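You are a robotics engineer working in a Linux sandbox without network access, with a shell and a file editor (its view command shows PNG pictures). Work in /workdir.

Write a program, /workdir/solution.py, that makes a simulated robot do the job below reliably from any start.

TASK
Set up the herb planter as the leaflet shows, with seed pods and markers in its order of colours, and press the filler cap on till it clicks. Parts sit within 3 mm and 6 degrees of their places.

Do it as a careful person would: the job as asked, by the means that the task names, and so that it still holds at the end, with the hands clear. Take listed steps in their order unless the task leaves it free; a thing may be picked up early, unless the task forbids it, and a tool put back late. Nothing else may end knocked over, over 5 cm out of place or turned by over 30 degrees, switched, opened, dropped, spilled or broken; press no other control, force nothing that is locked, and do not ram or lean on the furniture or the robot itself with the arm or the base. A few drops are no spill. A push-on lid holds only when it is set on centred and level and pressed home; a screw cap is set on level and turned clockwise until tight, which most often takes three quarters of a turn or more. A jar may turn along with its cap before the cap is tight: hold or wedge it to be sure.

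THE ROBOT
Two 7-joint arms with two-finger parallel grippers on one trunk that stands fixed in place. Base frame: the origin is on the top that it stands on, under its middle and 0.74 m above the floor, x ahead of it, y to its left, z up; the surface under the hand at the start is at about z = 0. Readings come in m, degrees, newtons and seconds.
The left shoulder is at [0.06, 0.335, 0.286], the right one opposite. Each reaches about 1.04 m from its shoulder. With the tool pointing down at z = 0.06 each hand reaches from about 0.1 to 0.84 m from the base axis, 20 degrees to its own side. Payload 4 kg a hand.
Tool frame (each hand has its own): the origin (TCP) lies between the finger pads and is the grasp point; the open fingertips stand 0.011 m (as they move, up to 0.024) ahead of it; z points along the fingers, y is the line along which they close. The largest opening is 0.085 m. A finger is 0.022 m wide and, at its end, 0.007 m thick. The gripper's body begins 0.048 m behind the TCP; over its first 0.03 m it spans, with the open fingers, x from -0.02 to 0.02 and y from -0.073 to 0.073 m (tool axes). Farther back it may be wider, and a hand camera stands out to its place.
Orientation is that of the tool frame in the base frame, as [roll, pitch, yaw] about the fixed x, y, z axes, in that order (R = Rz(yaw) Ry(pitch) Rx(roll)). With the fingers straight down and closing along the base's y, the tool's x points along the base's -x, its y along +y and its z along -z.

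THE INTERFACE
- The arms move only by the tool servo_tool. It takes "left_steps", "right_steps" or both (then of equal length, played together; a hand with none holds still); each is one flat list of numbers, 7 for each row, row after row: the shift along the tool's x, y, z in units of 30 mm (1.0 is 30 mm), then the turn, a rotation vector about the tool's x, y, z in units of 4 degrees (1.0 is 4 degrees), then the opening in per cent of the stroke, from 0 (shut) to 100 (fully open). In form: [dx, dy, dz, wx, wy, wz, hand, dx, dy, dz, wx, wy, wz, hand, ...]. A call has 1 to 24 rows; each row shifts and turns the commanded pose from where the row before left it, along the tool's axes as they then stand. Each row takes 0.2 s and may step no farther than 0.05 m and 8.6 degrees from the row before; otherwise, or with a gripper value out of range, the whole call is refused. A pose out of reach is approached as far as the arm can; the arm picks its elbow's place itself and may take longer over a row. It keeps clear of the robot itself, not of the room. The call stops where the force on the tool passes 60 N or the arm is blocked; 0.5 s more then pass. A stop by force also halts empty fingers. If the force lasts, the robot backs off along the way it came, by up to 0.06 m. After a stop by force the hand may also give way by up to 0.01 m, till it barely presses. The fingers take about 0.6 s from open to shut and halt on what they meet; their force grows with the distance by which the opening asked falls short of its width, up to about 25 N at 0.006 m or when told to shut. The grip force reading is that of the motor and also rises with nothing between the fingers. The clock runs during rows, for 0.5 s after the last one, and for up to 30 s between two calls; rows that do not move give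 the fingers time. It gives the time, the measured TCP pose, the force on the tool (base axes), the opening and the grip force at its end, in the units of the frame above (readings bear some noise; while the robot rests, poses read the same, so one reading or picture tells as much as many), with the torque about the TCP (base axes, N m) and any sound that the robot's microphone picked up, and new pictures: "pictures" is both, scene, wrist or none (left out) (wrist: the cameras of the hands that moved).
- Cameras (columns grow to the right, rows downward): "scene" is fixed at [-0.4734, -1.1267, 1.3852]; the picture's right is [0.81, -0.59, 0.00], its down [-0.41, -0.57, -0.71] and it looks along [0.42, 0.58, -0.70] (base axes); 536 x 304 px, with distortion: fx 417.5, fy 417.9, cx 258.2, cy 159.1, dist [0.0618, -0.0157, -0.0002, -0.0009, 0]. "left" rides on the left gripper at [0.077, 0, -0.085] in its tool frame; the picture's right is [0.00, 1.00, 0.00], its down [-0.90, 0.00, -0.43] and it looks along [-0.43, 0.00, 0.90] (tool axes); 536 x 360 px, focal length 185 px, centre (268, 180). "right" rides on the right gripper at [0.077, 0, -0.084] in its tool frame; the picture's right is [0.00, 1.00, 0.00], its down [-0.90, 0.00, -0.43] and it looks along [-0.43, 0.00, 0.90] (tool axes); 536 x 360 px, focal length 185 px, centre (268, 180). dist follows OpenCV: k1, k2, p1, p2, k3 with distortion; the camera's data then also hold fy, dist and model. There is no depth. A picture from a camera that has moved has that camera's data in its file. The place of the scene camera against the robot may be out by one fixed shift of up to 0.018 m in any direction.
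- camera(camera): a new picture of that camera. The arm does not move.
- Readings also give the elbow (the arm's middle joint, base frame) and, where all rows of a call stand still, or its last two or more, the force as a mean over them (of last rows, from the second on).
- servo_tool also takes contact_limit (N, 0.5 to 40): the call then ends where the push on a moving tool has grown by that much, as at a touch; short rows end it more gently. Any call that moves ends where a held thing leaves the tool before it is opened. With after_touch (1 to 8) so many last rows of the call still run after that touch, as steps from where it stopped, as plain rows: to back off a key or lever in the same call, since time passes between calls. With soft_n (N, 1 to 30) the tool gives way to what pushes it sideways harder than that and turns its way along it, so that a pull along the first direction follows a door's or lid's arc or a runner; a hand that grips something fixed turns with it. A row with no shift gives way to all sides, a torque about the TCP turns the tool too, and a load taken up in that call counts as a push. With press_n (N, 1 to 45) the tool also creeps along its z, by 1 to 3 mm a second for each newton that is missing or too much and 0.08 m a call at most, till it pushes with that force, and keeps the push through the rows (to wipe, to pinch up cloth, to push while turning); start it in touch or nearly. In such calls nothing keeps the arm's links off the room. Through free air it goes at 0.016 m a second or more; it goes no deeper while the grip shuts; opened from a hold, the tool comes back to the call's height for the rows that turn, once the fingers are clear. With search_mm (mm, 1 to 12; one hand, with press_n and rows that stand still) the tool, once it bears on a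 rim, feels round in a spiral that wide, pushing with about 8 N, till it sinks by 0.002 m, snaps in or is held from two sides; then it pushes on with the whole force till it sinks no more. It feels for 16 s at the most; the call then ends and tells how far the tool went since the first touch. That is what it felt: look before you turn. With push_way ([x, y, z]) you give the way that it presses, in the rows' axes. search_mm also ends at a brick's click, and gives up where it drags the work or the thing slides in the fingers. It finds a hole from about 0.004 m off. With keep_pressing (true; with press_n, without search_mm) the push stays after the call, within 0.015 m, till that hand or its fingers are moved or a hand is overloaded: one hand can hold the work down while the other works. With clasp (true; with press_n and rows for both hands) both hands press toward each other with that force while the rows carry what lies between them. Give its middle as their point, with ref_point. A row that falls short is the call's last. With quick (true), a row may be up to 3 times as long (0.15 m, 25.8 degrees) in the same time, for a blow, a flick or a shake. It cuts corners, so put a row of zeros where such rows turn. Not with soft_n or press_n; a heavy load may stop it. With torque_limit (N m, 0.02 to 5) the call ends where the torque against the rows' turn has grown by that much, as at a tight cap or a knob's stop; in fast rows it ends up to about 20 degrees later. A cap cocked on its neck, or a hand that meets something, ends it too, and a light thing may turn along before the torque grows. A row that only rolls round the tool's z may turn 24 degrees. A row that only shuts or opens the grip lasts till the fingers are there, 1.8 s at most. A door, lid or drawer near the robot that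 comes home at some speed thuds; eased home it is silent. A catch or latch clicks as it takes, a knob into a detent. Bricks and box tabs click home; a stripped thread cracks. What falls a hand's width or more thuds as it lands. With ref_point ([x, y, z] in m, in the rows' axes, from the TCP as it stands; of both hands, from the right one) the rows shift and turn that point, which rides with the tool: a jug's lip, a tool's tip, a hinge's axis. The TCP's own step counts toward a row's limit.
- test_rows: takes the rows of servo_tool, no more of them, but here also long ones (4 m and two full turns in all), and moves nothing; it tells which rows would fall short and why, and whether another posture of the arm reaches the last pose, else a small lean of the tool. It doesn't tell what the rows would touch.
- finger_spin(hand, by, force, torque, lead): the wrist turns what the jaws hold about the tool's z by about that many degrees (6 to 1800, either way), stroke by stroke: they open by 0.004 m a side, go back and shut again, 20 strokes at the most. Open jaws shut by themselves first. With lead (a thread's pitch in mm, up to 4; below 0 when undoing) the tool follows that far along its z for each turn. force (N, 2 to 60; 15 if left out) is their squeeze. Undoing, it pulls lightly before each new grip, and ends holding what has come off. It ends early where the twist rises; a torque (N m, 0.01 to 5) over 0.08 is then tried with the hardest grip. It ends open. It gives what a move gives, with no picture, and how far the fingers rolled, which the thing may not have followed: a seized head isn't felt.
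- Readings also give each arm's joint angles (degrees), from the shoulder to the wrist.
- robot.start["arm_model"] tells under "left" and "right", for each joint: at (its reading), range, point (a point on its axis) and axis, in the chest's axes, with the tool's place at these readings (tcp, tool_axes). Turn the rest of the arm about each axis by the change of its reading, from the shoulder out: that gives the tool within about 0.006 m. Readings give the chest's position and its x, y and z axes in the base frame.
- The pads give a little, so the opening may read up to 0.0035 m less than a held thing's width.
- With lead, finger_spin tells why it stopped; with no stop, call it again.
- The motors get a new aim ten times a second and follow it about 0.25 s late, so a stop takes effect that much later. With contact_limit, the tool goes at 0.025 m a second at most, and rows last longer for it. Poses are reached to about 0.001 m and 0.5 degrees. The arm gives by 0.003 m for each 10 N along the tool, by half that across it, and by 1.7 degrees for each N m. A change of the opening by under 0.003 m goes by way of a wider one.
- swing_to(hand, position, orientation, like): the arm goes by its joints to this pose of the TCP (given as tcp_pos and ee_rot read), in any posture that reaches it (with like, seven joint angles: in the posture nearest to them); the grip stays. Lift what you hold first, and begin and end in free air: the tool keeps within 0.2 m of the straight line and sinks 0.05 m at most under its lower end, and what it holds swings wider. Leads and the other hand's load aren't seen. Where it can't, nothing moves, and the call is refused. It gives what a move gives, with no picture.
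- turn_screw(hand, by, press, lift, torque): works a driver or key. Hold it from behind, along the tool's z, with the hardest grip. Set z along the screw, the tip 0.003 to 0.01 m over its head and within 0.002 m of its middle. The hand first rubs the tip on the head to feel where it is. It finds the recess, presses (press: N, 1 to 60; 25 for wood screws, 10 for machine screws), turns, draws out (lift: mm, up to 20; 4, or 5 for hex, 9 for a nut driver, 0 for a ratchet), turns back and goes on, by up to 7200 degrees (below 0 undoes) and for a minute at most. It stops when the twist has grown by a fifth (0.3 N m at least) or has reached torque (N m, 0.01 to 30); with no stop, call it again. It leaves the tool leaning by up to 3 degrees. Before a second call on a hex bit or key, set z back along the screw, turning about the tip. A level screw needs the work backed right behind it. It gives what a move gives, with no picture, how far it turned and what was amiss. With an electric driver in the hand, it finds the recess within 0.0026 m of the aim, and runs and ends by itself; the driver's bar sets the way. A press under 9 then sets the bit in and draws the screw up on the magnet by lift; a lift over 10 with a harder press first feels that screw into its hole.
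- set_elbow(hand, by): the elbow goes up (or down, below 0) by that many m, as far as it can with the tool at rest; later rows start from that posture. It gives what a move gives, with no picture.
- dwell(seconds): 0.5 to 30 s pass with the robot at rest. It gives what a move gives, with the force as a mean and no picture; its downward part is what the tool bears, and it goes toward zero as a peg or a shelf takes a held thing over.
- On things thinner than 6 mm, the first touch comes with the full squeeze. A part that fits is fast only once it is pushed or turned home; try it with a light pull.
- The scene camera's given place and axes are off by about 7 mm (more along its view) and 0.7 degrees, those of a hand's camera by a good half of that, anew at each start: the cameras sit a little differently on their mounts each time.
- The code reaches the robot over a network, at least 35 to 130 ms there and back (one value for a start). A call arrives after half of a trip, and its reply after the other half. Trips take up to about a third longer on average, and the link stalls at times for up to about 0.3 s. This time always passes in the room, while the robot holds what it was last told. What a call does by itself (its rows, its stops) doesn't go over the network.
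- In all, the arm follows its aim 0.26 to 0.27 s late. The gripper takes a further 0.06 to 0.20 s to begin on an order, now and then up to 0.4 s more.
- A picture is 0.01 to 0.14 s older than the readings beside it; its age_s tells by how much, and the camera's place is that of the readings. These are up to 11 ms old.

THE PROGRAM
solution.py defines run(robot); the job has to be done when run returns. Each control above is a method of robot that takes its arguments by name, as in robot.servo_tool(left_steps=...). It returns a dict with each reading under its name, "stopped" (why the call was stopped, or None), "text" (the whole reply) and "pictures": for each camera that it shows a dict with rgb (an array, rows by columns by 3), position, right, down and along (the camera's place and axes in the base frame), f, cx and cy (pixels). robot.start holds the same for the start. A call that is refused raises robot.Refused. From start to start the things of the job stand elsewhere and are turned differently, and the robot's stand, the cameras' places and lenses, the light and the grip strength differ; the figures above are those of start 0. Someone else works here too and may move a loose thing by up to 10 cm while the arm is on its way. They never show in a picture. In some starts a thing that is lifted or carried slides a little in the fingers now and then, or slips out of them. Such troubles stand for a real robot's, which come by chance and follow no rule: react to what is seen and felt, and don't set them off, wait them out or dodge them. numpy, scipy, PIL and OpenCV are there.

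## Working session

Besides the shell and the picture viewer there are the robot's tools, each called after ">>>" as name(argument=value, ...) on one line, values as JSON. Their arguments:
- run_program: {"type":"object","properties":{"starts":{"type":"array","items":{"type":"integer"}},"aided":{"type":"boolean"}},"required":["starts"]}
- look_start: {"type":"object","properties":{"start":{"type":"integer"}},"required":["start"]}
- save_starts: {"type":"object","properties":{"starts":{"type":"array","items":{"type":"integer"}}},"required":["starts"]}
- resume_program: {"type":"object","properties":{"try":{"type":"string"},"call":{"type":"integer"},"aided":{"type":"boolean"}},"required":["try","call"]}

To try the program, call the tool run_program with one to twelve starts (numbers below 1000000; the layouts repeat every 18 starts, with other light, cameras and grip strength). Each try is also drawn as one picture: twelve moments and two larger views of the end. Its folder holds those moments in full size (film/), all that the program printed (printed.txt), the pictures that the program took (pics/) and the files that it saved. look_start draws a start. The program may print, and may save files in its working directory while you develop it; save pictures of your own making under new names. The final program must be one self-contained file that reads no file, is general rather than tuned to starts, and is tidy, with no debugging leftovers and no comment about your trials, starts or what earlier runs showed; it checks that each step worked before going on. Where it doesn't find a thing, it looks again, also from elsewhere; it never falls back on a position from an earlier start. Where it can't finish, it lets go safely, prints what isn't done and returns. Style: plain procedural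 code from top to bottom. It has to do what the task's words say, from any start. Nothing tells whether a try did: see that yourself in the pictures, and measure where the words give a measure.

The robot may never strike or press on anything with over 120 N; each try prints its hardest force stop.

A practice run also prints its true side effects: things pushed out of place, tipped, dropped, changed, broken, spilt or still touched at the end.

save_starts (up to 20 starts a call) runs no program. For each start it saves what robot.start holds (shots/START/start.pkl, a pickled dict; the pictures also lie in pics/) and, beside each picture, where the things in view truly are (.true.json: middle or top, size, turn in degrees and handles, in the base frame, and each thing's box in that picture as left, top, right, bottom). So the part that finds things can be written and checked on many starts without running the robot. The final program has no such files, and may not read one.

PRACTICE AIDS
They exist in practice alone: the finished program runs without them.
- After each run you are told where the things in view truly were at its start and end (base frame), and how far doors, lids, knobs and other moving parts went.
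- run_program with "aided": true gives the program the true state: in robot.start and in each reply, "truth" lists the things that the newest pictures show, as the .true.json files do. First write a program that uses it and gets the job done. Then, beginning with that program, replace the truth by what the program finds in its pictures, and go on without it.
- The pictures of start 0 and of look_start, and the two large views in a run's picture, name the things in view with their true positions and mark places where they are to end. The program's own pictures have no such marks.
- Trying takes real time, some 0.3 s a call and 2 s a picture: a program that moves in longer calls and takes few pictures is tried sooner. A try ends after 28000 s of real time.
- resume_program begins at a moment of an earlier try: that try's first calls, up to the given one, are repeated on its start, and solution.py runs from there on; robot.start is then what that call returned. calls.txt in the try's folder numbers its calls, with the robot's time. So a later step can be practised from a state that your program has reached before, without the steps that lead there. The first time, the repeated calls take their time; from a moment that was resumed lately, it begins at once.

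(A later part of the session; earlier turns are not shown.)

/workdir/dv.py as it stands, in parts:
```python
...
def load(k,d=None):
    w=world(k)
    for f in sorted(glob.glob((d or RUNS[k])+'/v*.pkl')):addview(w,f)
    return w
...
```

```bash
cd /workdir && python - <<'E'
import pickle,numpy as np
np.set_printoptions(precision=3,suppress=True,linewidth=200)
for k in (1,8,14):
    s=pickle.load(open(f'shots/{k}/start.pkl','rb'));print(k,s['left_tcp_pos'],s['left_joint angles'],s['left_elbow'])
for h in('left','right'):
    m=s['arm_model'][h];print(h,m['at'],m['range']);print(np.array(m['point'])+s['chest position']);print(np.array(m['axis']))
E
for k in $(seq 0 17); do python -c "
import pickle;s=pickle.load(open('/workdir/shots/$k/start.pkl','rb'));print($k,s['left_tcp_pos'],s['left_joint angles'][:4],s['left_elbow'],s['right_tcp_pos'])"; done
```

```text
1 [0.5216, 0.3484, 0.3018] [30.6, 26.7, 52.3, 82.0, -21.1, 81.5, -158.2] [0.2311, 0.2367, 0.6607]
8 [0.5049, 0.3538, 0.2599] [40.1, 33.4, 71.0, 90.9, -32.1, 78.8, -145.7] [0.2492, 0.1824, 0.6351]
14 [0.4203, 0.4948, 0.3447] [13.3, 14.2, 49.6, 87.6, -10.8, 83.2, -143.2] [0.1655, 0.3129, 0.6925]
left [13.26, 14.18, 49.65, 87.6, -10.84, 83.21, -143.2] [[-175.0, 175.0], [-126.0, 126.0], [-175.0, 175.0], [2.0, 145.0], [-175.0, 175.0], [-117.0, 117.0], [-175.0, 175.0]]
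[[0.06  0.33  0.158]
 [0.061 0.335 0.286]
 [0.113 0.33  0.49 ]
 [0.167 0.313 0.693]
 [0.336 0.432 0.667]
 [0.42  0.494 0.654]
 [0.42  0.494 0.487]]
[[ 0.     0.    -1.   ]
 [ 0.229  0.973  0.   ]
 [ 0.238 -0.056  0.97 ]
 [-0.571  0.8    0.187]
 [ 0.795  0.595 -0.118]
 [-0.599  0.801  0.   ]
 [ 0.     0.    -1.   ]]
right [52.29, 25.98, 2.16, 69.33, -1.04, 84.66, 129.73] [[-175.0, 175.0], [-126.0, 126.0], [-175.0, 175.0], [2.0, 145.0], [-175.0, 175.0], [-117.0, 117.0], [-175.0, 175.0]]
[[ 0.06  -0.33   0.158]
 [ 0.064 -0.333  0.286]
 [ 0.126 -0.264  0.475]
 [ 0.177 -0.187  0.664]
 [ 0.305 -0.024  0.645]
 [ 0.372  0.058  0.635]
 [ 0.372  0.058  0.468]]
[[ 0.     0.     1.   ]
 [-0.791  0.612  0.   ]
 [-0.268 -0.346 -0.899]
 [-0.77   0.638 -0.017]
 [-0.637 -0.766  0.092]
 [-0.769  0.639  0.002]
 [ 0.001 -0.002  1.   ]]
0 [0.3912, 0.5086, 0.3155] [-5.1, 9.9, 28.3, 94.9] [0.1333, 0.3443, 0.7016] [0.3759, 0.0191, 0.323]
1 [0.5216, 0.3484, 0.3018] [30.6, 26.7, 52.3, 82.0] [0.2311, 0.2367, 0.6607] [0.3737, -0.0435, 0.3313]
2 [0.5099, 0.3858, 0.3144] [23.2, 23.6, 46.5, 81.6] [0.2214, 0.2678, 0.6692] [0.3762, -0.0099, 0.3389]
3 [0.396, 0.372, 0.3631] [18.7, 3.1, 28.0, 93.3] [0.0886, 0.328, 0.707] [0.4539, -0.0729, 0.29]
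4 [0.4784, 0.3785, 0.2761] [41.5, 30.9, 76.2, 93.5] [0.2316, 0.1932, 0.6446] [0.376, 0.0068, 0.3104]
5 [0.4931, 0.3872, 0.2637] [18.9, 21.9, 37.9, 91.5] [0.2159, 0.284, 0.6762] [0.4549, -0.0693, 0.2934]
6 [0.4208, 0.3446, 0.2668] [57.2, 22.9, 81.8, 105.1] [0.1599, 0.1945, 0.6716] [0.3723, -0.0544, 0.2952]
7 [0.4076, 0.3591, 0.2966] [19.5, 6.7, 27.8, 102.0] [0.1113, 0.317, 0.7032] [0.3762, -0.0153, 0.2647]
8 [0.5049, 0.3538, 0.2599] [40.1, 33.4, 71.0, 90.9] [0.2492, 0.1824, 0.6351] [0.4517, -0.0859, 0.2835]
9 [0.3802, 0.3885, 0.3431] [5.0, 1.7, 16.2, 98.1] [0.074, 0.3329, 0.7058] [0.3762, 0.0059, 0.3296]
10 [0.4819, 0.5318, 0.2603] [-1.1, 26.3, 37.9, 86.0] [0.2521, 0.3398, 0.6594] [0.3761, 0.0097, 0.3247]
11 [0.4043, 0.3636, 0.3634] [64.9, 14.3, 89.3, 93.1] [0.1182, 0.2342, 0.6931] [0.3731, -0.0476, 0.3266]
12 [0.4711, 0.3659, 0.2997] [35.1, 20.1, 56.2, 91.6] [0.19, 0.2496, 0.6776] [0.4474, -0.1051, 0.2789]
13 [0.4094, 0.4628, 0.3293] [2.4, 9.1, 28.0, 93.2] [0.1264, 0.3338, 0.7032] [0.3749, 0.0296, 0.3573]
14 [0.4203, 0.4948, 0.3447] [13.3, 14.2, 49.6, 87.6] [0.1655, 0.3129, 0.6925] [0.3718, 0.0583, 0.3255]
15 [0.349, 0.4167, 0.35] [-17.0, -1.3, 0.0, 99.8] [0.0512, 0.3306, 0.7024] [0.3759, 0.0212, 0.2627]
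16 [0.514, 0.3594, 0.2877] [28.1, 25.4, 48.8, 85.2] [0.2254, 0.2495, 0.6643] [0.3758, -0.0204, 0.3021]
17 [0.3877, 0.5308, 0.2985] [-9.9, 11.7, 26.9, 96.0] [0.1468, 0.3489, 0.6996] [0.3696, 0.0709, 0.3486]
```

```bash
cd /workdir && sq(){ sed 's/  */ /g; s/\[ /[/g; s/ F \[[^]]*\]//' | cut -c1-${1:-130}; }; echo 15; awk '/PICK red marker.*815.2/,/PUT FAILED/' runs/014_start15/printed.txt | grep -v AUDIT | sq | tail -32 | head -22; echo 14;  awk '/^PICK/{n++} n>=1&&n<=2' runs/014_start14/printed.txt | sq | head -24;  grep -B12 -m1 '^survey' runs/014_start14/printed.txt | sq
```

```text
15
 . l 837.0 n 1 p [0.333 0.23 0.082] err [1. -0.1 -0.1] 0.1 sw 19 roll 240 q7 -139.1 w 0.0306 
 . l 837.8 n 1 p [0.332 0.23 0.082] err [0.1 0.7 -0.2] 0.4 sw 18 roll 240 q7 -139.4 w 0.0306 
 . l 838.6 n 1 p [0.332 0.229 0.081] err [0.2 -1.1 -0.9] 0.2 sw 19 roll 240 q7 -139.5 w 0.0306 
 . l 839.3 n 1 p [0.332 0.23 0.081] err [-0.5 0.6 0.3] 0.1 sw 19 roll 240 q7 -139.3 w 0.0306 
 . l 840.7 n 4 p [0.332 0.23 0.063] err [0. -0.2 1.6] 0.3 sw 18 roll 235 q7 -143.3 w 0.0306 {'contact_limit': 4} 
 . l 841.5 n 1 p [0.332 0.23 0.062] err [-0.6 0.6 0.3] 0.4 sw 18 roll 235 q7 -143.9 w 0.0306 
 . l 842.3 n 1 p [0.332 0.229 0.06 ] err [0.2 -0.8 -0.8] 0.4 sw 18 roll 235 q7 -144.2 w 0.0306 
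 . l 843.1 n 1 p [0.332 0.23 0.061] err [-0.5 0.2 -0.3] 0.3 sw 17 roll 234 q7 -143.8 w 0.0306 
 . l 844.2 n 1 p [0.332 0.23 0.062] err [0. -0.2 1.1] 0.5 sw 18 roll 233 q7 -143.9 w 0.0042 
 . l 846.4 n 8 p [0.331 0.231 0.181] err [-0.9 0.9 -0.6] 0.3 sw 13 roll 255 q7 -117.9 w 0.0042 
PUT red marker score 1.7 [0.2775 -0.2309 0.0651]
elbow left 13 5
 . l 850.5 n 7 p [0.378 0.035 0.182] err [7.2 62.3 0.7] 1.1 sw 54 roll 288 q7 -175.4 w 0.0042 
elbow left 54 54
 . l 851.5 n 7 p [0.378 0.034 0.182] err [81. 236.5 0.4] 2.7 sw 55 roll 287 q7 -175.2 w 0.0042 
elbow left 55 55
 . l 852.4 n 7 p [0.378 0.033 0.183] err [80.3 235.7 1.3] 2.7 sw 55 roll 288 q7 -175.2 w 0.0042 
PUT red marker score 1.2 [0.2775 -0.2309 0.0651]
elbow left 55 55
 . l 853.4 n 7 p [0.378 0.029 0.183] err [9.2 65.9 0.4] 43.4 sw 61 roll 284 q7 -175.4 w 0.0042 
elbow left 61 61
 . l 854.4 n 7 p [0.377 0.027 0.183] err [9.4 69. 0.2] 45.7 sw 64 roll 282 q7 -175.4 w 0.0042 
14
PICK deck left lean 10 total 2.9 [0.365 0.3079 0.0085] tilt 0 goal -108 t 203.1
elbow right 104 104
 . r 234.7 n 16 p [0.095 -0.067 0.18 ] err [-222.5 450.9 -139. ] 44.1 sw 104 roll 42 q7 -33.9 w 0.0849 
elbow right 104 104
 . r 236.4 n 16 p [0.095 -0.067 0.18 ] err [-222.5 450.9 -139. ] 44.1 sw 104 roll 42 q7 -33.9 w 0.0849 
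elbow right 104 104
 . r 238.1 n 16 p [0.095 -0.067 0.18 ] err [-222.5 450.9 -139. ] 44.1 sw 104 roll 42 q7 -33.9 w 0.0849 
NO HOVER
PICK deck right lean 10 total 2.6 [0.365 0.3079 0.0085] tilt 0 goal -108 t 238.1
elbow right 104 104
 . r 241.9 n 15 p [0.095 -0.067 0.18 ] err [-270.2 -372.5 13.2] 80.7 sw 104 roll 42 q7 -33.9 w 0.0849 
elbow right 104 104
 . r 243.6 n 15 p [0.095 -0.067 0.18 ] err [-270.2 -372.5 13.2] 80.7 sw 104 roll 42 q7 -33.9 w 0.0849 
elbow right 104 104
 . r 245.6 n 15 p [0.095 -0.067 0.18 ] err [-270.2 -372.5 13.2] 80.7 sw 104 roll 42 q7 -33.9 w 0.0849 
NO HOVER
elbow right 104 104
 . r 153.7 n 16 p [0.095 -0.067 0.18 ] err [-222.5 450.9 -139. ] 44.1 sw 104 roll 42 q7 -33.9 w 0.0849 
elbow right 104 104
 . r 155.4 n 16 p [0.095 -0.067 0.18 ] err [-222.5 450.9 -139. ] 44.1 sw 104 roll 42 q7 -33.9 w 0.0849 
elbow right 104 104
 . r 157.1 n 16 p [0.095 -0.067 0.18 ] err [-222.5 450.9 -139. ] 44.1 sw 104 roll 42 q7 -33.9 w 0.0849 
elbow right 104 104
 . r 159.1 n 16 p [0.095 -0.067 0.18 ] err [-222.5 450.9 -139. ] 44.1 sw 104 roll 42 q7 -33.9 w 0.0849 
elbow right 104 104
 . r 160.8 n 16 p [0.095 -0.067 0.18 ] err [-222.5 450.9 -139. ] 44.1 sw 104 roll 42 q7 -33.9 w 0.0849 
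elbow right 104 104
 . r 162.5 n 16 p [0.095 -0.067 0.18 ] err [-222.5 450.9 -139. ] 44.1 sw 104 roll 42 q7 -33.9 w 0.0849 
survey 411 views 17 need 1.0004
```

```bash
cd /workdir && sq(){ sed 's/  */ /g; s/\[ /[/g; s/ F \[[^]]*\]//' | cut -c1-${1:-120}; }; echo 15; awk '/PICK red marker.*815.2/,/PUT FAILED/' runs/014_start15/printed.txt | grep -v AUDIT | sq | head -14; echo 14;  grep -B12 -A1 -m1 'sw 104' runs/014_start14/printed.txt | sq; echo 10; grep -A14 -m1 'PICK dome left lean 10 total 3.1' runs/014_start10/printed.txt | sq; echo 0;  grep -A9 -m1 'PICK deck' runs/014_start0/printed.txt | sq; grep -A6 -m1 'PICK cup right lean 40' runs/014_start0/printed.txt | sq 200
```

```text
15
PICK red marker left lean 0 total 3.0 [0.332 0.2298 0.008 ] tilt 0 goal 108 t 815.2
 . r 820.3 n 16 p [0.367 -0.478 0.29 ] err [-3.1 1. -0.1] 0.1 sw 2 roll 189 q7 12.6 w 0.0849 
 . r 821.6 n 4 p [0.296 -0.57 0.324] err [2.4 -0.5 -0.7] 0.2 sw 2 roll 183 q7 6.1 w 0.0849 
 . r 822.6 n 2 p [0.25 -0.6 0.341] err [0.3 0.4 1.3] 0.1 sw 1 roll 180 q7 2.7 w 0.0849 
elbow left -2 -2
 . l 826.6 n 7 p [0.361 0.279 0.236] err [2.1 1.3 0.5] 0.2 sw 2 roll 223 q7 -67.1 w 0.0854 
elbow left 2 3
 . l 829.2 n 4 p [0.332 0.229 0.183] err [0.1 -1.2 0.3] 0.3 sw 6 roll 256 q7 -110.9 w 0.0854 
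elbow left 6 6
 test every row is in reach
 . l 831.1 n 1 p [0.332 0.229 0.183] err [-0.1 0. -0.1] 0.0 sw 6 roll 256 q7 -109.9 w 0.0854 
 pic 92
 refit red marker 1 match 0.54 25 [0.1 0.3 0. ] tilt 0
 . l 832.5 n 1 p [0.332 0.23 0.182] err [-0.4 0.4 -0.2] 0.2 sw 6 roll 256 q7 -109.4 w 0.0306 
14
 . r 81.5 n 16 p [0.138 -0.138 0.18 ] err [0.8 -0.7 0.4] 0.5 sw 39 roll 75 q7 -59.4 w 0.0849 
 . r 83.4 n 3 p [0.041 -0.111 0.181] err [0.4 -0.6 0.9] 0.7 sw 91 roll 36 q7 -47.5 w 0.0849 
elbow right 91 91
 . r 85.1 n 1 p [0.041 -0.111 0.181] err [0. 0. 0.] 0.0 sw 91 roll 35 q7 -47.6 w 0.0849 
 pic 15
elbow right 91 91
 . r 88.4 n 6 p [0.095 -0.068 0.179] err [-36.5 -141.4 -0.6] 8.5 sw 105 roll 42 q7 -34.4 w 0.0849 
elbow right 105 105
 . r 90.1 n 4 p [0.094 -0.068 0.179] err [-36.8 -141.6 -0.6] 8.5 sw 105 roll 42 q7 -34.3 w 0.0849 
elbow right 105 105
 . r 91.8 n 4 p [0.094 -0.068 0.179] err [-36.8 -141.6 -0.6] 8.5 sw 105 roll 42 q7 -34.3 w 0.0849 
elbow right 105 105
 . r 93.9 n 7 p [0.095 -0.067 0.18 ] err [-36.3 -140.6 -0.5] 41.1 sw 104 roll 42 q7 -33.9 w 0.0849 
elbow right 104 104
10
PICK dome left lean 10 total 3.1 [0.2359 -0.2115 0.007 ] tilt 10 goal -108 t 1105.4
elbow left 32 32
 . l 1108.8 n 7 p [0.369 0.042 0.157] err [0.5 0.5 0.9] 0.3 sw 56 roll 113 q7 -6.4 w 0.0851 
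elbow left 56 56
 . l 1109.7 n 7 p [0.369 0.041 0.156] err [18.8 77. -5.6] 45.8 sw 63 roll 115 q7 -11.9 w 0.0851 
elbow left 63 63
 . l 1110.6 n 7 p [0.37 0.039 0.156] err [20.2 76.2 -5.9] 45.6 sw 64 roll 116 q7 -12.5 w 0.0851 
elbow left 64 64
 . l 1111.4 n 7 p [0.37 0.038 0.157] err [19.5 76.1 -5.3] 44.8 sw 61 roll 117 q7 -13.1 w 0.0851 
NO HOVER
PICK dome left lean -10 total 3.1 [0.2359 -0.2115 0.007 ] tilt 10 goal -108 t 1111.4
elbow left 61 61
 . l 1113.7 n 7 p [0.37 0.037 0.157] err [110.5 229.7 -17.4] 7.3 sw 66 roll 117 q7 -15.7 w 0.0851 
elbow left 66 66
 . l 1114.5 n 7 p [0.372 0.036 0.158] err [112.2 228. -16.5] 7.7 sw 67 roll 118 q7 -16.1 w 0.0851 
0
PICK deck right lean 0 total 3.1 [0.3017 0.2261 0.0084] tilt 0 goal -108 t 214.9
 . r 246.7 n 16 p [0.397 -0.023 0.177] err [80.9 -229.1 11.2] 75.9 sw -73 roll 159 q7 -71.6 w 0.0851 
elbow right -73 -73
 . r 248.4 n 13 p [0.397 -0.023 0.177] err [95.4 -249.2 12.3] 82.5 sw -73 roll 159 q7 -70.8 w 0.0851 
elbow right -73 -71
 . r 250.2 n 13 p [0.398 -0.023 0.177] err [96.6 -249. 12.9] 82.2 sw -70 roll 160 q7 -69.4 w 0.0851 
NO HOVER
PICK deck right lean 0 total 2.7 [0.3017 0.2261 0.0084] tilt 0 goal -108 t 250.2
elbow right -70 -70
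 . r 254.6 n 15 p [0.398 -0.021 0.177] err [96.8 -247. 12.6] 99.7 sw -70 roll 159 q7 -70.2 w 0.0851 
PICK cup right lean 40 total 2.4 [0.0463 -0.2135 -0. ] tilt 0 goal 42 t 580.5
elbow right -62 -49
 . r 584.5 n 16 p [0.28 0.07 0.159] err [218.1 191.2 -32.1] 90.8 sw -75 roll 118 q7 -143.8 w 0.0849 
elbow right -75 -65
 . r 586.5 n 16 p [0.277 0.069 0.16 ] err [225.3 225.9 -36.7] 103.1 sw -72 roll 118 q7 -140.5 w 0.0849 
elbow right -72 -67
 . r 588.3 n 16 p [0.276 0.068 0.16 ] err [224.2 225.7 -36.5] 102.8 sw -69 roll 119 q7 -138.5 w 0.0849 
```

```bash
cd /workdir && ls && wc -l src/* && cat build.py && cat src/a_geometry.py src/dev.py src/b_parts.py
```

```text
an.sh
ba0.py
ba1.py
ba2.py
build.py
crops.py
dv.py
lg.sh
lib0.py
lib1.py
mont.py
pics
runs
shots
sim0.py
solution.py
src
start0
sv.py
t1.py
t10.py
t11.py
t12.py
t2.py
t3.py
t4.py
t5.py
t6.py
t7.py
t8.py
t9.py
tmp
v0.py
x1.py
   78 src/a_geometry.py
   94 src/b_parts.py
  314 src/c_arm.py
  201 src/d_vision.py
   24 src/dev.py
  218 src/e_finding.py
  110 src/f_room.py
  216 src/g_looking.py
  188 src/h_planning.py
  182 src/i_handling.py
  113 src/k_job.py
   83 src/m0.py
   50 src/t_phys.py
   24 src/t_survey.py
 1895 total
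import glob,sys
files=sorted(glob.glob('/workdir/src/[a-k]_*.py'));final=len(sys.argv)>1 and sys.argv[1]=='final'
if not final:files.insert(1,'/workdir/src/dev.py')
src=''.join(open(f).read().rstrip('\n')+'\n\n\n' for f in files).rstrip('\n')+'\n'
if final:src=''.join(l for l in src.splitlines(True) if not l.rstrip().endswith('# DEV'))
elif len(sys.argv)>1:src+='\n\n'+open(sys.argv[1]).read()
compile(src,'solution.py','exec');open('/workdir/solution.py','w').write(src);print(len(src.splitlines()),'lines')
"""Sets up the herb planter: deck, filler cap, float gauge, cups, seed pods, markers, domes."""
import itertools

import cv2
import numpy as np
from scipy import ndimage
from scipy.optimize import least_squares, minimize
from scipy.spatial.transform import Rotation

UP = np.array([0.0, 0.0, 1.0])
HANDS = ('left', 'right')
OPEN = 0.085


# ---------------------------------------------------------------- geometry

def unit(v):
    return v / np.maximum(np.linalg.norm(v, axis=-1, keepdims=True), 1e-9)


def dot(a, b):
    return (a * b).sum(-1)


def angle(a, b):
    return np.degrees(np.arccos(np.clip(dot(unit(a), unit(b)), -1, 1)))


def turn(axis, degrees):
    """Rotation matrix (or a stack of them) about an axis."""
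    vector = np.asarray(degrees, float)[..., None] * np.asarray(axis, float)
    return Rotation.from_rotvec(vector.reshape(-1, 3), degrees=True).as_matrix().reshape(vector.shape + (3,))


def pointing_down(yaw, lean=0.0):
    """Tool axes with the fingers down; a lean swings them away from the camera's side."""
    return turn(UP, yaw) @ np.diag([-1.0, 1.0, -1.0]) @ turn([0, 1, 0], -np.asarray(lean))


def piece(z0, z1, r0=0.0, r1=None, half=(0, 0), at=(0, 0), tone=None):
    """A convex piece, given in mm: a rectangle widened by radius r0 at height z0 and by r1 at z1."""
    r1 = r0 if r1 is None else r1
    a = (np.arange(32) + 0.5) * np.pi / 16
    out = np.c_[np.cos(a), np.sin(a)]
    rings = [np.c_[at + np.sign(out) * half + r * out * 1.003, np.full(32, z)] for z, r in ((z0, r0), (z1, r1))]
    return dict(rings=np.array(rings) / 1000, centre=np.r_[at, (z0 + z1) / 2] / 1000,
                half=np.r_[half, (z1 - z0) / 2] / 1000, radius=max(r0, r1) / 1000, tone=tone)


def rod(a, b, radius):
    """A solid (centre, axes, half sizes, radius) round the line from a to b."""
    z = unit(b - a)
    x = unit(np.cross(z, [0.6, 0.8, 0.0]))
    return (a + b) / 2, np.c_[x, np.cross(z, x), z], np.array([0, 0, np.linalg.norm(b - a) / 2]), radius


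def half_space(point, inward):
    """A solid that fills all behind a plane."""
    return rod(np.asarray(point, float), point - 2.0 * np.asarray(inward), 3.0)


def distance(solids, points, far=0.1):
    """Distance from each point to the nearest solid, below zero inside; at most `far`."""
    flat = points.reshape(-1, 3).astype(np.float32)
    best = np.full(len(flat), far, np.float32)
    low, high = flat.min(0, initial=9) - far, flat.max(0, initial=-9) + far
    for centre, axes, half, radius in solids:
        if (np.maximum(low - centre, centre - high) > abs(axes) @ (half + [radius, radius, 0])).any():
            continue
        q = np.abs(flat @ np.float32(axes) - np.float32(centre @ axes)) - np.float32(half)
        near = np.flatnonzero((q[:, 0] < radius + far) & (q[:, 1] < radius + far) & (q[:, 2] < far))
        x, y, z = q[near].T
        side = np.hypot(np.maximum(x, 0), np.maximum(y, 0)) + np.minimum(np.maximum(x, y), 0) - radius
        away = np.hypot(np.maximum(side, 0), np.maximum(z, 0)) + np.minimum(np.maximum(side, z), 0)
        best[near] = np.minimum(best[near], away)
    return best.reshape(points.shape[:-1])


import pickle, time  # DEV
TRUTH={}  # DEV
def log(*a):  # DEV
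    print(*[np.round(x,4) if isinstance(x,(np.ndarray,float,np.floating)) else x for x in a])  # DEV
def trace(w,h,poses,options):  # DEV
    r=w['read'];p1,R1=pose(w,h);p,R=poses[-1];w['calls']=w.get('calls',0)+1  # DEV
    print('   .',h[0],r['t'],'n',len(poses),'p',np.round(p1,3),'err',np.round((p1-p)*1000,1),np.round(np.degrees(Rotation.from_matrix(R.T@R1).magnitude()),1),'sw %.0f roll %.0f'%(swivel(w,h),posture(w,h,p1,R1)['roll']),'q7',r[h+'_joint angles'][6],'F',r[h+'_force'],'w',r[h+'_gripper_width'],{k:v for k,v in options.items() if k!='pictures'} or '',(r['stopped'] or '')[:110],{k:v for k,v in r.items() if not k.startswith(('left','right','chest','stopped')) and k not in('text','t','pictures','truth')} or '')  # DEV
def dump(w,h,reply):  # DEV
    w['n']=w.get('n',0)+1;w['truth']=reply.get('truth') or []  # DEV
    for t in w['truth']:TRUTH[t['name'],tuple(t['centre'])]=t  # DEV
    print('   pic',w['n'])  # DEV
    st={k:w.get(k) for k in('mount','things','room','table','sheet','leaflet','park','held','order','failed','gap')}  # DEV
    pickle.dump({'hand':h,'rgb':reply['pictures'][h]['rgb'],'pic':{k:v for k,v in reply['pictures'][h].items() if k!='rgb'},'r':{k:v for k,v in reply.items() if k not in('pictures','text')},'state':st},open('v%03d.pkl'%w['n'],'wb'))  # DEV
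def audit(w,things=None):  # DEV
    out=[]  # DEV
    for t in things or w['things']:  # DEV
        key=dict(deck='deck',cup='pod cup',dome='dome',cap='filler',gauge='float gauge',pod='seed pod',marker='marker',tank='xx')[t['kind']];herb=dict(green='basil',purple='chive',yellow='dill',red='thyme').get(t['colour'],'')  # DEV
        c=[x for x in(w.get('truth',[]) if things else TRUTH.values()) if key in x['name'] and herb in x['name']]  # DEV
        if c:x=min(c,key=lambda x:np.linalg.norm(x['centre']-middle(t)));out.append('%s %s tilt %.0f/%.0f'%(name(t),np.round((middle(t)-x['centre'])*1000,1),tilt(t),x['tilt']))  # DEV
    if out or not things:print('  AUDIT','; '.join(out),'' if things else missing(w))  # DEV
def finish(w):  # DEV
    print('END t',w['read']['t'],'calls',w.get('calls'),'pics',w.get('n'));print(' '*2500)  # DEV


# ---------------------------------------------------------------- the parts

COLOURS = ('green', 'purple', 'yellow', 'red')
TINTS = ((-0.4, 0.8, -0.4), (0.1, -0.75, 0.65), (0.5, 0.3, -0.8), (0.8, -0.4, -0.4))
# The leaflet's steps in their order: the kind of part and how many of it.
STEPS = dict(deck=1, cap=1, gauge=1, cup=4, pod=4, marker=4, dome=4)
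COLUMNS = (-108, -42, 42, 108)
DECK_TOP, LEDGE = 4.4, 60.4

# Each part is a few convex pieces round its z axis, from its foot up; 'own' is a pod's or marker's colour.
SHAPES = {
    'tank': [piece(0, 66.1, 3.6, 5.3, half=(140, 54.5), tone='tank')],
    'deck': [piece(DECK_TOP - 0.1, DECK_TOP, half=(140, 55), tone='white'), piece(DECK_TOP, 33, half=(4, 20))]
    + [piece(DECK_TOP, 16, half=(10, 5), at=(x, -39)) for x in COLUMNS],
    'cap': [piece(6, 18.6, 13.5, tone='blue'), piece(18.6, 20.5, 13.5, 12.1, tone='blue'), piece(0, 6, 9.5, tone='blue')],
    'gauge': [piece(53, 77.5, 6.6, tone='orange'), piece(77.5, 80.5, 6.6, 5, tone='orange'),
              piece(50, 53, 11, tone='white'), piece(0, 50, 6.8, 7, tone='white')],
    'cup': [piece(0, 46.3, 14, 20.2, tone='black'), piece(46.3, 49.4, 24.3, tone='black'),
            piece(49.4, 59.4, 19.7, tone='black')],
    'pod': [piece(44.5, 68, 17.7, tone='own'), piece(0, 44.5, 11.8, 17.6, tone='brown')],
    'marker': [piece(18.6, 42.2, half=(15.7, 1.9), tone='own'), piece(0, 18.6, half=(7, 2))],
    'dome': [piece(0, 6.3, 24, tone='white'), piece(6.3, 35.5, 24, 22.8, tone='clear'),
             piece(35.5, 39, 22.8, 17, tone='clear')],
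}
ROUND = ('cap', 'gauge', 'cup', 'pod', 'dome')
# Round holes through the first piece: x, y and radius.
HOLES = {'deck': [(x, 4, 21.2) for x in COLUMNS] + [(-75, 40, 7.55), (75, 38, 10.5)], 'dome': [(0, 0, 21.5)]}
# The tilt at which a part comes to lie when it has fallen over.
LYING = dict(cap=90, gauge=85.5, cup=78, pod=83, marker=90, dome=90)
# Heights that loose parts stand on: the table and the boards on it.
FLOORS = (0.0, 0.008)
# Nothing on the table is this high; the hands and what they hold travel above it.
CRUISE = 0.115
# In mm: the width that the fingers hold, and how far above the foot they have to stay.
GRIPS = dict(deck=(8, 11), cap=(27.5, 8.7), gauge=(13.5, 58), cup=(40, 50.6), pod=(35, 58.5), marker=(4, 29), dome=(47.5, 21))
# In mm: where the foot ends in the deck's frame (x is None where the column gives it), and how deep the part goes in.
SEATS = dict(deck=(0, 0, LEDGE, 6), cap=(75, 38, -1.6, 6), gauge=(-75, 40, -45.6, 50), cup=(None, 4, -41.9, 46),
             pod=(None, 4, -39, 57), marker=(None, -39, 4.6, 12), dome=(None, 4, 7.5, 22))


def new_thing(kind, p, R, colour=None):
    return dict(kind=kind, colour=colour, p=np.array(p, float), R=np.array(R, float))


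def name(thing):
    return f"{thing['colour']} {thing['kind']}" if thing['colour'] else thing['kind']


def tone_of(thing, part):
    return thing['colour'] if part['tone'] == 'own' else part['tone']


def corners(kind):
    return np.concatenate([part['rings'].reshape(-1, 3) for part in SHAPES[kind]])


def to_world(thing, points):
    return thing['p'] + np.asarray(points) @ thing['R'].T


def middle(thing):
    return to_world(thing, UP * corners(thing['kind'])[:, 2].max() / 2)


def tilt(thing):
    return float(angle(thing['R'][:, 2], UP))


def solids_of(thing):
    return [(to_world(thing, part['centre']), thing['R'], part['half'], part['radius'])
            for part in SHAPES[thing['kind']]]


def known(w, kind):
    return next((thing for thing in w['things'] if thing['kind'] == kind), None)


def forget(w, thing):
    w['things'] = [each for each in w['things'] if each is not thing]


def points_in_hand(kind, hold):
    """Points on a part in the tool frame, for a hold: the part's foot and axes in that frame."""
    points = corners(kind)[::3]
    if kind == 'deck':
        points = np.array(list(itertools.product(np.linspace(-0.14, 0.14, 13), np.linspace(-0.055, 0.055, 5), [0])))
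    return hold[0] + points @ hold[1].T


def load_points(w, hand):
    held = w['held'].get(hand)
    return points_in_hand(held['kind'], held['hold']) if held else None
```

```bash
cd /workdir && cat src/c_arm.py
```

```text
# ---------------------------------------------------------------- the arms

ELBOW_SWIVEL = {'left': -22.0, 'right': 0.0}
# The robot keeps its arms about this much farther apart than their size needs.
ARM_MARGIN = 0.025
TRUNK = [rod(np.zeros(3), np.array([0, 0, 0.11]), 0.055),
         (np.array([-0.02, 0, 0.09]), np.eye(3), np.array([0.06, 0.02, 0.025]), 0.02),
         rod(np.array([0, 0, 0.1]), np.array([-0.2, 0, 0.6]), 0.025)]


def begin(robot):
    """The program's state: latest readings, arm models and all that is known about the table."""
    w = dict(robot=robot, read=robot.start, arm={}, gap={}, mount={}, views=[], things=[], room=[], held={},
             park={}, failed=[], heard='')
    for hand in HANDS:
        model, chest = robot.start['arm_model'][hand], robot.start['chest position']
        points, tcp = np.add(model['point'], chest), np.add(model['tcp'], chest)
        w['arm'][hand] = dict(
            joints=np.array(model['at']), points=points, axes=unit(np.array(model['axis'])), tcp=tcp,
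            tool=np.array(model['tool_axes']).T, shoulder=np.r_[points[0, :2], points[1, 2]],
            upper=np.linalg.norm(points[3] - points[1]), fore=np.linalg.norm(points[5] - points[3]),
            wrist=np.linalg.norm(tcp - points[5]))
        w['gap'][hand] = OPEN
        w['mount'][hand] = np.zeros(6)
    return w


def other(hand):
    return HANDS[hand == 'left']


def pose(w, hand):
    axes = Rotation.from_euler('xyz', w['read'][hand + '_ee_rot'], degrees=True).as_matrix()
    return np.array(w['read'][hand + '_tcp_pos'], float), axes


def width(w, hand):
    return w['read'][hand + '_gripper_width']


def fingertip(gap):
    """How far the fingertips stand ahead of the TCP at this opening."""
    return 0.011 + 0.05715 * (np.sqrt(1 - ((gap / 2 - 0.0057) / 0.05715) ** 2) - np.cos(0.7))


def finger_sections(gap):
    """Cross-sections of one finger and its links: z, inner y, outer y, half width in x."""
    g, z = gap / 2, fingertip(gap)
    return np.array([[z, g, g + 0.007, 0.011], [z - 0.007, g, g + 0.0135, 0.011], [z - 0.037, g, g + 0.0135, 0.011],
                     [z - 0.043, g, g + 0.031, 0.014], [-0.072, 0.008, 0.057 + 0.4 * g, 0.02],
                     [-0.1, 0.0, 0.057 + 0.4 * g, 0.02]])


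def hand_points(gap):
    """Points on the gripper and its camera in the tool frame, and the room to leave round each."""
    sections = finger_sections(gap)
    points = []
    for behind in (0, 3.5, 7, 13, 20, 28, 37, 43, 52, 64, 78, 94, 110):
        z = sections[0, 0] - behind / 1000
        inner, outer, half = (np.interp(-z, -sections[:, 0], sections[:, k]) for k in (1, 2, 3))
        for side in (-1, 1):
            points += [[x * half, side * y, z] for x in (-1, 0, 1) for y in (inner, outer)]
    points += itertools.product((-0.015, 0.015), (-0.015, 0, 0.015), (-0.052,))
    points += itertools.product((0.05, 0.07, 0.09), (-0.022, 0, 0.022), (-0.08,))
    points += itertools.product((0.1,), (-0.022, 0, 0.022), (-0.105, -0.125))
    points = np.array(points)
    return points, np.interp(-points[:, 2], [0.0, 0.08], [0.0, 0.008])


def posture(w, hand, p, R):
    """Elbow, wrist and joint figures of the arm for tool poses (p, R), its elbow held as usual."""
    arm, z = w['arm'][hand], R[..., 2]
    wrist = p - arm['wrist'] * z
    span = np.linalg.norm(wrist - arm['shoulder'], axis=-1, keepdims=True)
    along = (wrist - arm['shoulder']) / span
    up = unit(UP - along * along[..., 2:])
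    left, swivel = np.cross(up, along), np.radians(ELBOW_SWIVEL[hand])
    ahead = (arm['upper'] ** 2 - arm['fore'] ** 2 + span ** 2) / (2 * span)
    aside = np.sqrt(np.maximum(arm['upper'] ** 2 - ahead ** 2, 0))
    elbow = arm['shoulder'] + ahead * along + aside * (np.cos(swivel) * up + np.sin(swivel) * left)
    fore = unit(wrist - elbow)
    out = unit(fore - z * dot(fore, z)[..., None])
    roll = np.degrees(np.arctan2(dot(np.cross(out, R[..., 0]), z), -dot(out, R[..., 0]))) % 360
    twist = angle(np.cross(out, z), np.cross(elbow - arm['shoulder'], fore))
    return dict(wrist=wrist, elbow=elbow, span=span[..., 0], along=along, up=up, left=left, out=out,
                bend=angle(fore, z), roll=roll, twist=twist)


def ease(w, hand, p, R):
    """How far poses lie within the joints' ranges, roughly in degrees; below zero they are out of reach."""
    g = posture(w, hand, p, R)
    return np.min([(g['span'] - 0.256) * 300, (0.718 - g['span']) * 300, g['bend'] - 20, 108 - g['bend'],
                   (g['roll'] - 10) * 0.6, 346 - g['roll'], 120 - g['twist']], axis=0)


def arm_solids(w, hand, p, R, elbow=None, margin=0.0):
    g = posture(w, hand, p, R)
    elbow = g['elbow'] if elbow is None else np.array(elbow)
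    return [column(w, hand, 0.6 * margin), rod(w['arm'][hand]['shoulder'] - 2 * margin * UP, elbow, 0.055 + 1.6 * margin),
            rod(elbow, g['wrist'], 0.055 + margin), rod(g['wrist'] - 0.05 * R[:, 2], p - 0.1 * R[:, 2], 0.05 + margin),
            (p + R @ [0.04, 0, -0.05], R, np.array([0.06, 0.07, 0.075]), 0.005)]


def column(w, hand, margin=0.0):
    shoulder = w['arm'][hand]['shoulder']
    return rod(shoulder * [1, 1, 0], shoulder + 0.05 * UP, 0.058 + margin)


def obstacles(w, hand, but=None, parked=False):
    """All that this hand has to keep clear of, with the other arm where it is, or parked."""
    far = other(hand)
    arm = (arm_solids(w, far, *w['park'][far], margin=ARM_MARGIN) if parked and w['park'] else
           arm_solids(w, far, *pose(w, far), w['read'][far + '_elbow'], ARM_MARGIN))
    things = [solid for thing in w['things'] if thing is not but and thing is not w['held'].get(hand)
              for solid in solids_of(thing)]
    return w['room'] + TRUNK + arm + things


def clearance(w, hand, p, R, gap, solids, load=None):
    """Free room, up to 0.025 m, round the hand, its load (points in the tool frame) and the arm at poses (p, R)."""
    (points, margins), own = hand_points(gap), solids + [column(w, hand)]
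    tips = margins < 0.002
    groups = [(points[tips], margins[tips]), (points[~tips], margins[~tips]),
              (np.outer(np.linspace(-0.115, -0.31, 8), UP), 0.052)] + ([] if load is None else [(load, 0)])
    rooms = [(distance(own, p[:, None] + points @ R.transpose(0, 2, 1), 0.025 + np.max(margins)) - margins).min(1)
             for points, margins in groups]
    g, t = posture(w, hand, p, R), np.linspace(0, 1, 7)[1:, None, None]
    links = np.concatenate([g['elbow'] * t + w['arm'][hand]['shoulder'] * (1 - t), g['elbow'] * t + g['wrist'] * (1 - t)])
    return np.min(rooms + [distance(solids, links).min(0) - 0.07], axis=0)


def swivel(w, hand):
    """The elbow's lean from upright, in degrees; positive to the left."""
    g = posture(w, hand, *pose(w, hand))
    elbow = w['read'][hand + '_elbow'] - w['arm'][hand]['shoulder']
    return np.degrees(np.arctan2(elbow @ g['left'], elbow @ g['up']))


def forward(arm, joints):
    """Tool position, tool axes and elbow for these joint angles."""
    R, shift = np.eye(3), np.zeros(3)
    for i, (point, axis) in enumerate(zip(arm['points'], arm['axes'])):
        if i == 3:
            elbow = R @ point + shift
        step = turn(axis, joints[i] - arm['joints'][i])
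        R, shift = R @ step, shift + R @ (point - step @ point)
    return R @ arm['tcp'] + shift, R @ arm['tool'], elbow


def tend_elbow(w, hand):
    """Keeps the right elbow up and the left one leaning inward, away from the wall beside it."""
    now, (p, R) = swivel(w, hand), pose(w, hand)
    if (-48 < now < -10) if hand == 'left' else abs(now) < 28:
        return
    elbow = posture(w, hand, p, R)['elbow']
    if hand == 'right' or now < -3:
        w['read'] = w['robot'].set_elbow(hand=hand, by=float(elbow[2] - w['read'][hand + '_elbow'][2]))
    elif p[2] > 0.16:
        start = np.array(w['read'][hand + '_joint angles'])

        def miss(joints):
            p1, R1, elbow1 = forward(w['arm'][hand], joints)
            return np.r_[p1 - p, 0.2 * Rotation.from_matrix(R.T @ R1).as_rotvec(), 0.1 * (elbow1 - elbow),
                         1e-5 * (joints - start)]
        try:
            w['read'] = w['robot'].swing_to(hand=hand, position=p.tolist(), orientation=w['read'][hand + '_ee_rot'],
                                            like=least_squares(miss, start).x.tolist())
        except w['robot'].Refused:
            pass
    log('elbow', hand, round(now), round(swivel(w, hand)))  # DEV


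# ---------------------------------------------------------------- moving

def rows_for(start, poses, gap):
    (p, R), rows = start, []
    for p1, R1 in poses:
        spin = Rotation.from_matrix(R.T @ R1).as_rotvec(degrees=True)
        rows += [*(R.T @ (p1 - p) / 0.03), *(spin / 4), 100 * min(gap / OPEN, 1)]
        p, R = p1, R1
    return [float(x) for x in rows]


def play(w, hand, poses, **options):
    """One servo call through these poses, counted from the measured pose; returns its reply."""
    rows = rows_for(pose(w, hand), poses, w['gap'][hand])
    w['read'] = w['robot'].servo_tool(**{hand + '_steps': rows}, **options)
    w['heard'] += w['read'].get('heard') or ''
    trace(w, hand, poses, options)  # DEV
    return w['read']


def reachable(w, hand, poses):
    """Asks the robot whether it would get through these poses."""
    rows = rows_for(pose(w, hand), poses, w['gap'][hand])
    text = w['robot'].test_rows(**{hand + '_steps': rows})['text']
    log('   test', text[:200])  # DEV
    return 'hand would fall short' not in text


def rest(w, hand, rows=1, **options):
    return play(w, hand, [pose(w, hand)] * rows, **options)


def grip(w, hand, gap):
    w['gap'][hand] = gap
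    rest(w, hand)


def is_at(w, hand, p, R):
    p1, R1 = pose(w, hand)
    return np.linalg.norm(p1 - p) < 0.012 and Rotation.from_matrix(R.T @ R1).magnitude() < np.radians(4)


def line(start, p, R, step=0.035, degrees=7):
    spin = Rotation.from_matrix(start[1].T @ R).as_rotvec(degrees=True)
    count = int(max(np.linalg.norm(p - start[0]) / step, np.linalg.norm(spin) / degrees)) + 1
    return [(start[0] + (p - start[0]) * t, start[1] @ turn(spin, t)) for t in np.linspace(0, 1, count + 1)[1:]]


def follow(w, hand, poses, chunk=16, **options):
    """Plays the poses in as many calls as it takes; tells whether the last one was reached."""
    poses = [each for a, b in zip(poses[:1] + poses, poses) for each in line(a, *b, 0.049, 8.4)]
    for first in range(0, len(poses), chunk):
        part = poses[first:first + chunk]
        rows = (line(pose(w, hand), *part[0], 0.049, 8.4) + part[1:])[:24]
        if play(w, hand, rows, **options)['stopped'] or not is_at(w, hand, *rows[-1]):
            return False
    return is_at(w, hand, *poses[-1])


def go(w, hand, p, R=None, step=0.035, **options):
    """A straight move."""
    start = pose(w, hand)
    return follow(w, hand, line(start, p, start[1] if R is None else R, step), 22, **options)


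def settle(w, hand, p, R, within=0.0004, axes=2):
    """Works off the error that is left after a move: sideways, or along all three axes."""
    for _ in range(5):
        now = pose(w, hand)[0]
        if np.linalg.norm((now - p)[:axes]) < within or not go(w, hand, np.r_[p[:axes], now[axes:]], R):
            return


def arc(w, hand, start, goal, inward, upward):
    """Poses that swing the wrist round the shoulder from start to goal, bowed inward and upward."""
    shoulder, ends = w['arm'][hand]['shoulder'], []
    for p, R in (start, goal):
        g = posture(w, hand, p, R)
        x, y, _ = g['wrist'] - shoulder
        bearing = np.degrees(np.arctan2(y, x))
        ends.append(np.r_[bearing, np.hypot(x, y), p[2], g['roll'], turn(UP, -bearing) @ R[:, 2]])
    if np.allclose(start[0], pose(w, hand)[0]):
        last_joint = w['read'][hand + '_joint angles'][6] * (1 if hand == 'right' else -1)
        ends[0][3] += 360 * np.round((180 + last_joint - ends[0][3]) / 360)
    t = np.linspace(0, 1, 121)[:, None]
    path, bow = ends[0] + (ends[1] - ends[0]) * t, np.minimum(1, 1.3 * np.sin(np.pi * t[:, 0]))
    around = turn(UP, path[:, 0])
    z = unit(np.einsum('nij,nj->ni', around, path[:, 4:]))
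    radius = np.maximum(path[:, 1] - inward * bow, np.minimum(path[:, 1], 0.27))
    p = shoulder + around[:, :, 0] * radius[:, None] + w['arm'][hand]['wrist'] * z
    p[:, 2] = path[:, 2] + upward * bow
    out, roll = posture(w, hand, p, np.stack([z] * 3, -1))['out'], np.radians(path[:, 3:4])
    x = np.cross(z, out) * np.sin(roll) - out * np.cos(roll)
    R = np.stack([x, np.cross(z, x), z], -1)
    turned = np.degrees(Rotation.from_matrix(R[:-1].transpose(0, 2, 1) @ R[1:]).magnitude())
    rows = np.r_[0, np.cumsum(np.maximum(np.linalg.norm(np.diff(p, axis=0), axis=1) / 0.04, turned / 6.8) + 1e-6)]
    keep = np.searchsorted(rows, np.linspace(0, rows[-1], int(rows[-1]) + 2)[1:-1])
    keep = np.unique(np.r_[keep, len(p) - 1])
    return p[keep], R[keep]


def route(w, hand, p, R):
    """The roomiest short arc from here to a pose, as a list of poses; None if each one touches something."""
    start, load = pose(w, hand), load_points(w, hand)
    solids = obstacles(w, hand) + [half_space(UP * CRUISE, UP)]
    gap = max(w['gap'][hand], width(w, hand))
    ends = np.array([start[0], p]), np.array([start[1], R])
    wanted = min(0.012, clearance(w, hand, *ends, gap, solids, load).min() - 0.001)
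    least_ease = min(0, ease(w, hand, *ends).min()) - 6
    best = (-np.inf, None)
    for inward, upward in sorted(itertools.product((0, 0.07, -0.07, 0.15, 0.25), (0, 0.05, 0.11, 0.2)),
                                 key=lambda bow: abs(bow[0]) + bow[1]):
        ps, Rs = arc(w, hand, start, (p, R), inward, upward)
        room = min(clearance(w, hand, ps, Rs, gap, solids, load).min(),
                   0.02 + 0.003 * (ease(w, hand, ps, Rs).min() - least_ease) * 3)
        if room > best[0]:
            best = (room, list(zip(ps, Rs)))
        if room >= wanted:
            break
    return best[1] if best[0] > min(0.002, wanted - 0.002) else None


def travel(w, hand, p, R):
    """Moves through free air to a pose; tells whether the hand got there."""
    for _ in range(3):
        tend_elbow(w, hand)
        poses = route(w, hand, p, R)
        if poses is None:
            log('no route', hand, p)  # DEV
            return False
        chunk = 7 if hand == 'left' else 20
        for first in range(0, len(poses), chunk):
            if not follow(w, hand, poses[first:first + chunk]):
                break
            tend_elbow(w, hand)
        if is_at(w, hand, p, R):
            return True
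        if w['read']['stopped']:
            return False
    return False
```

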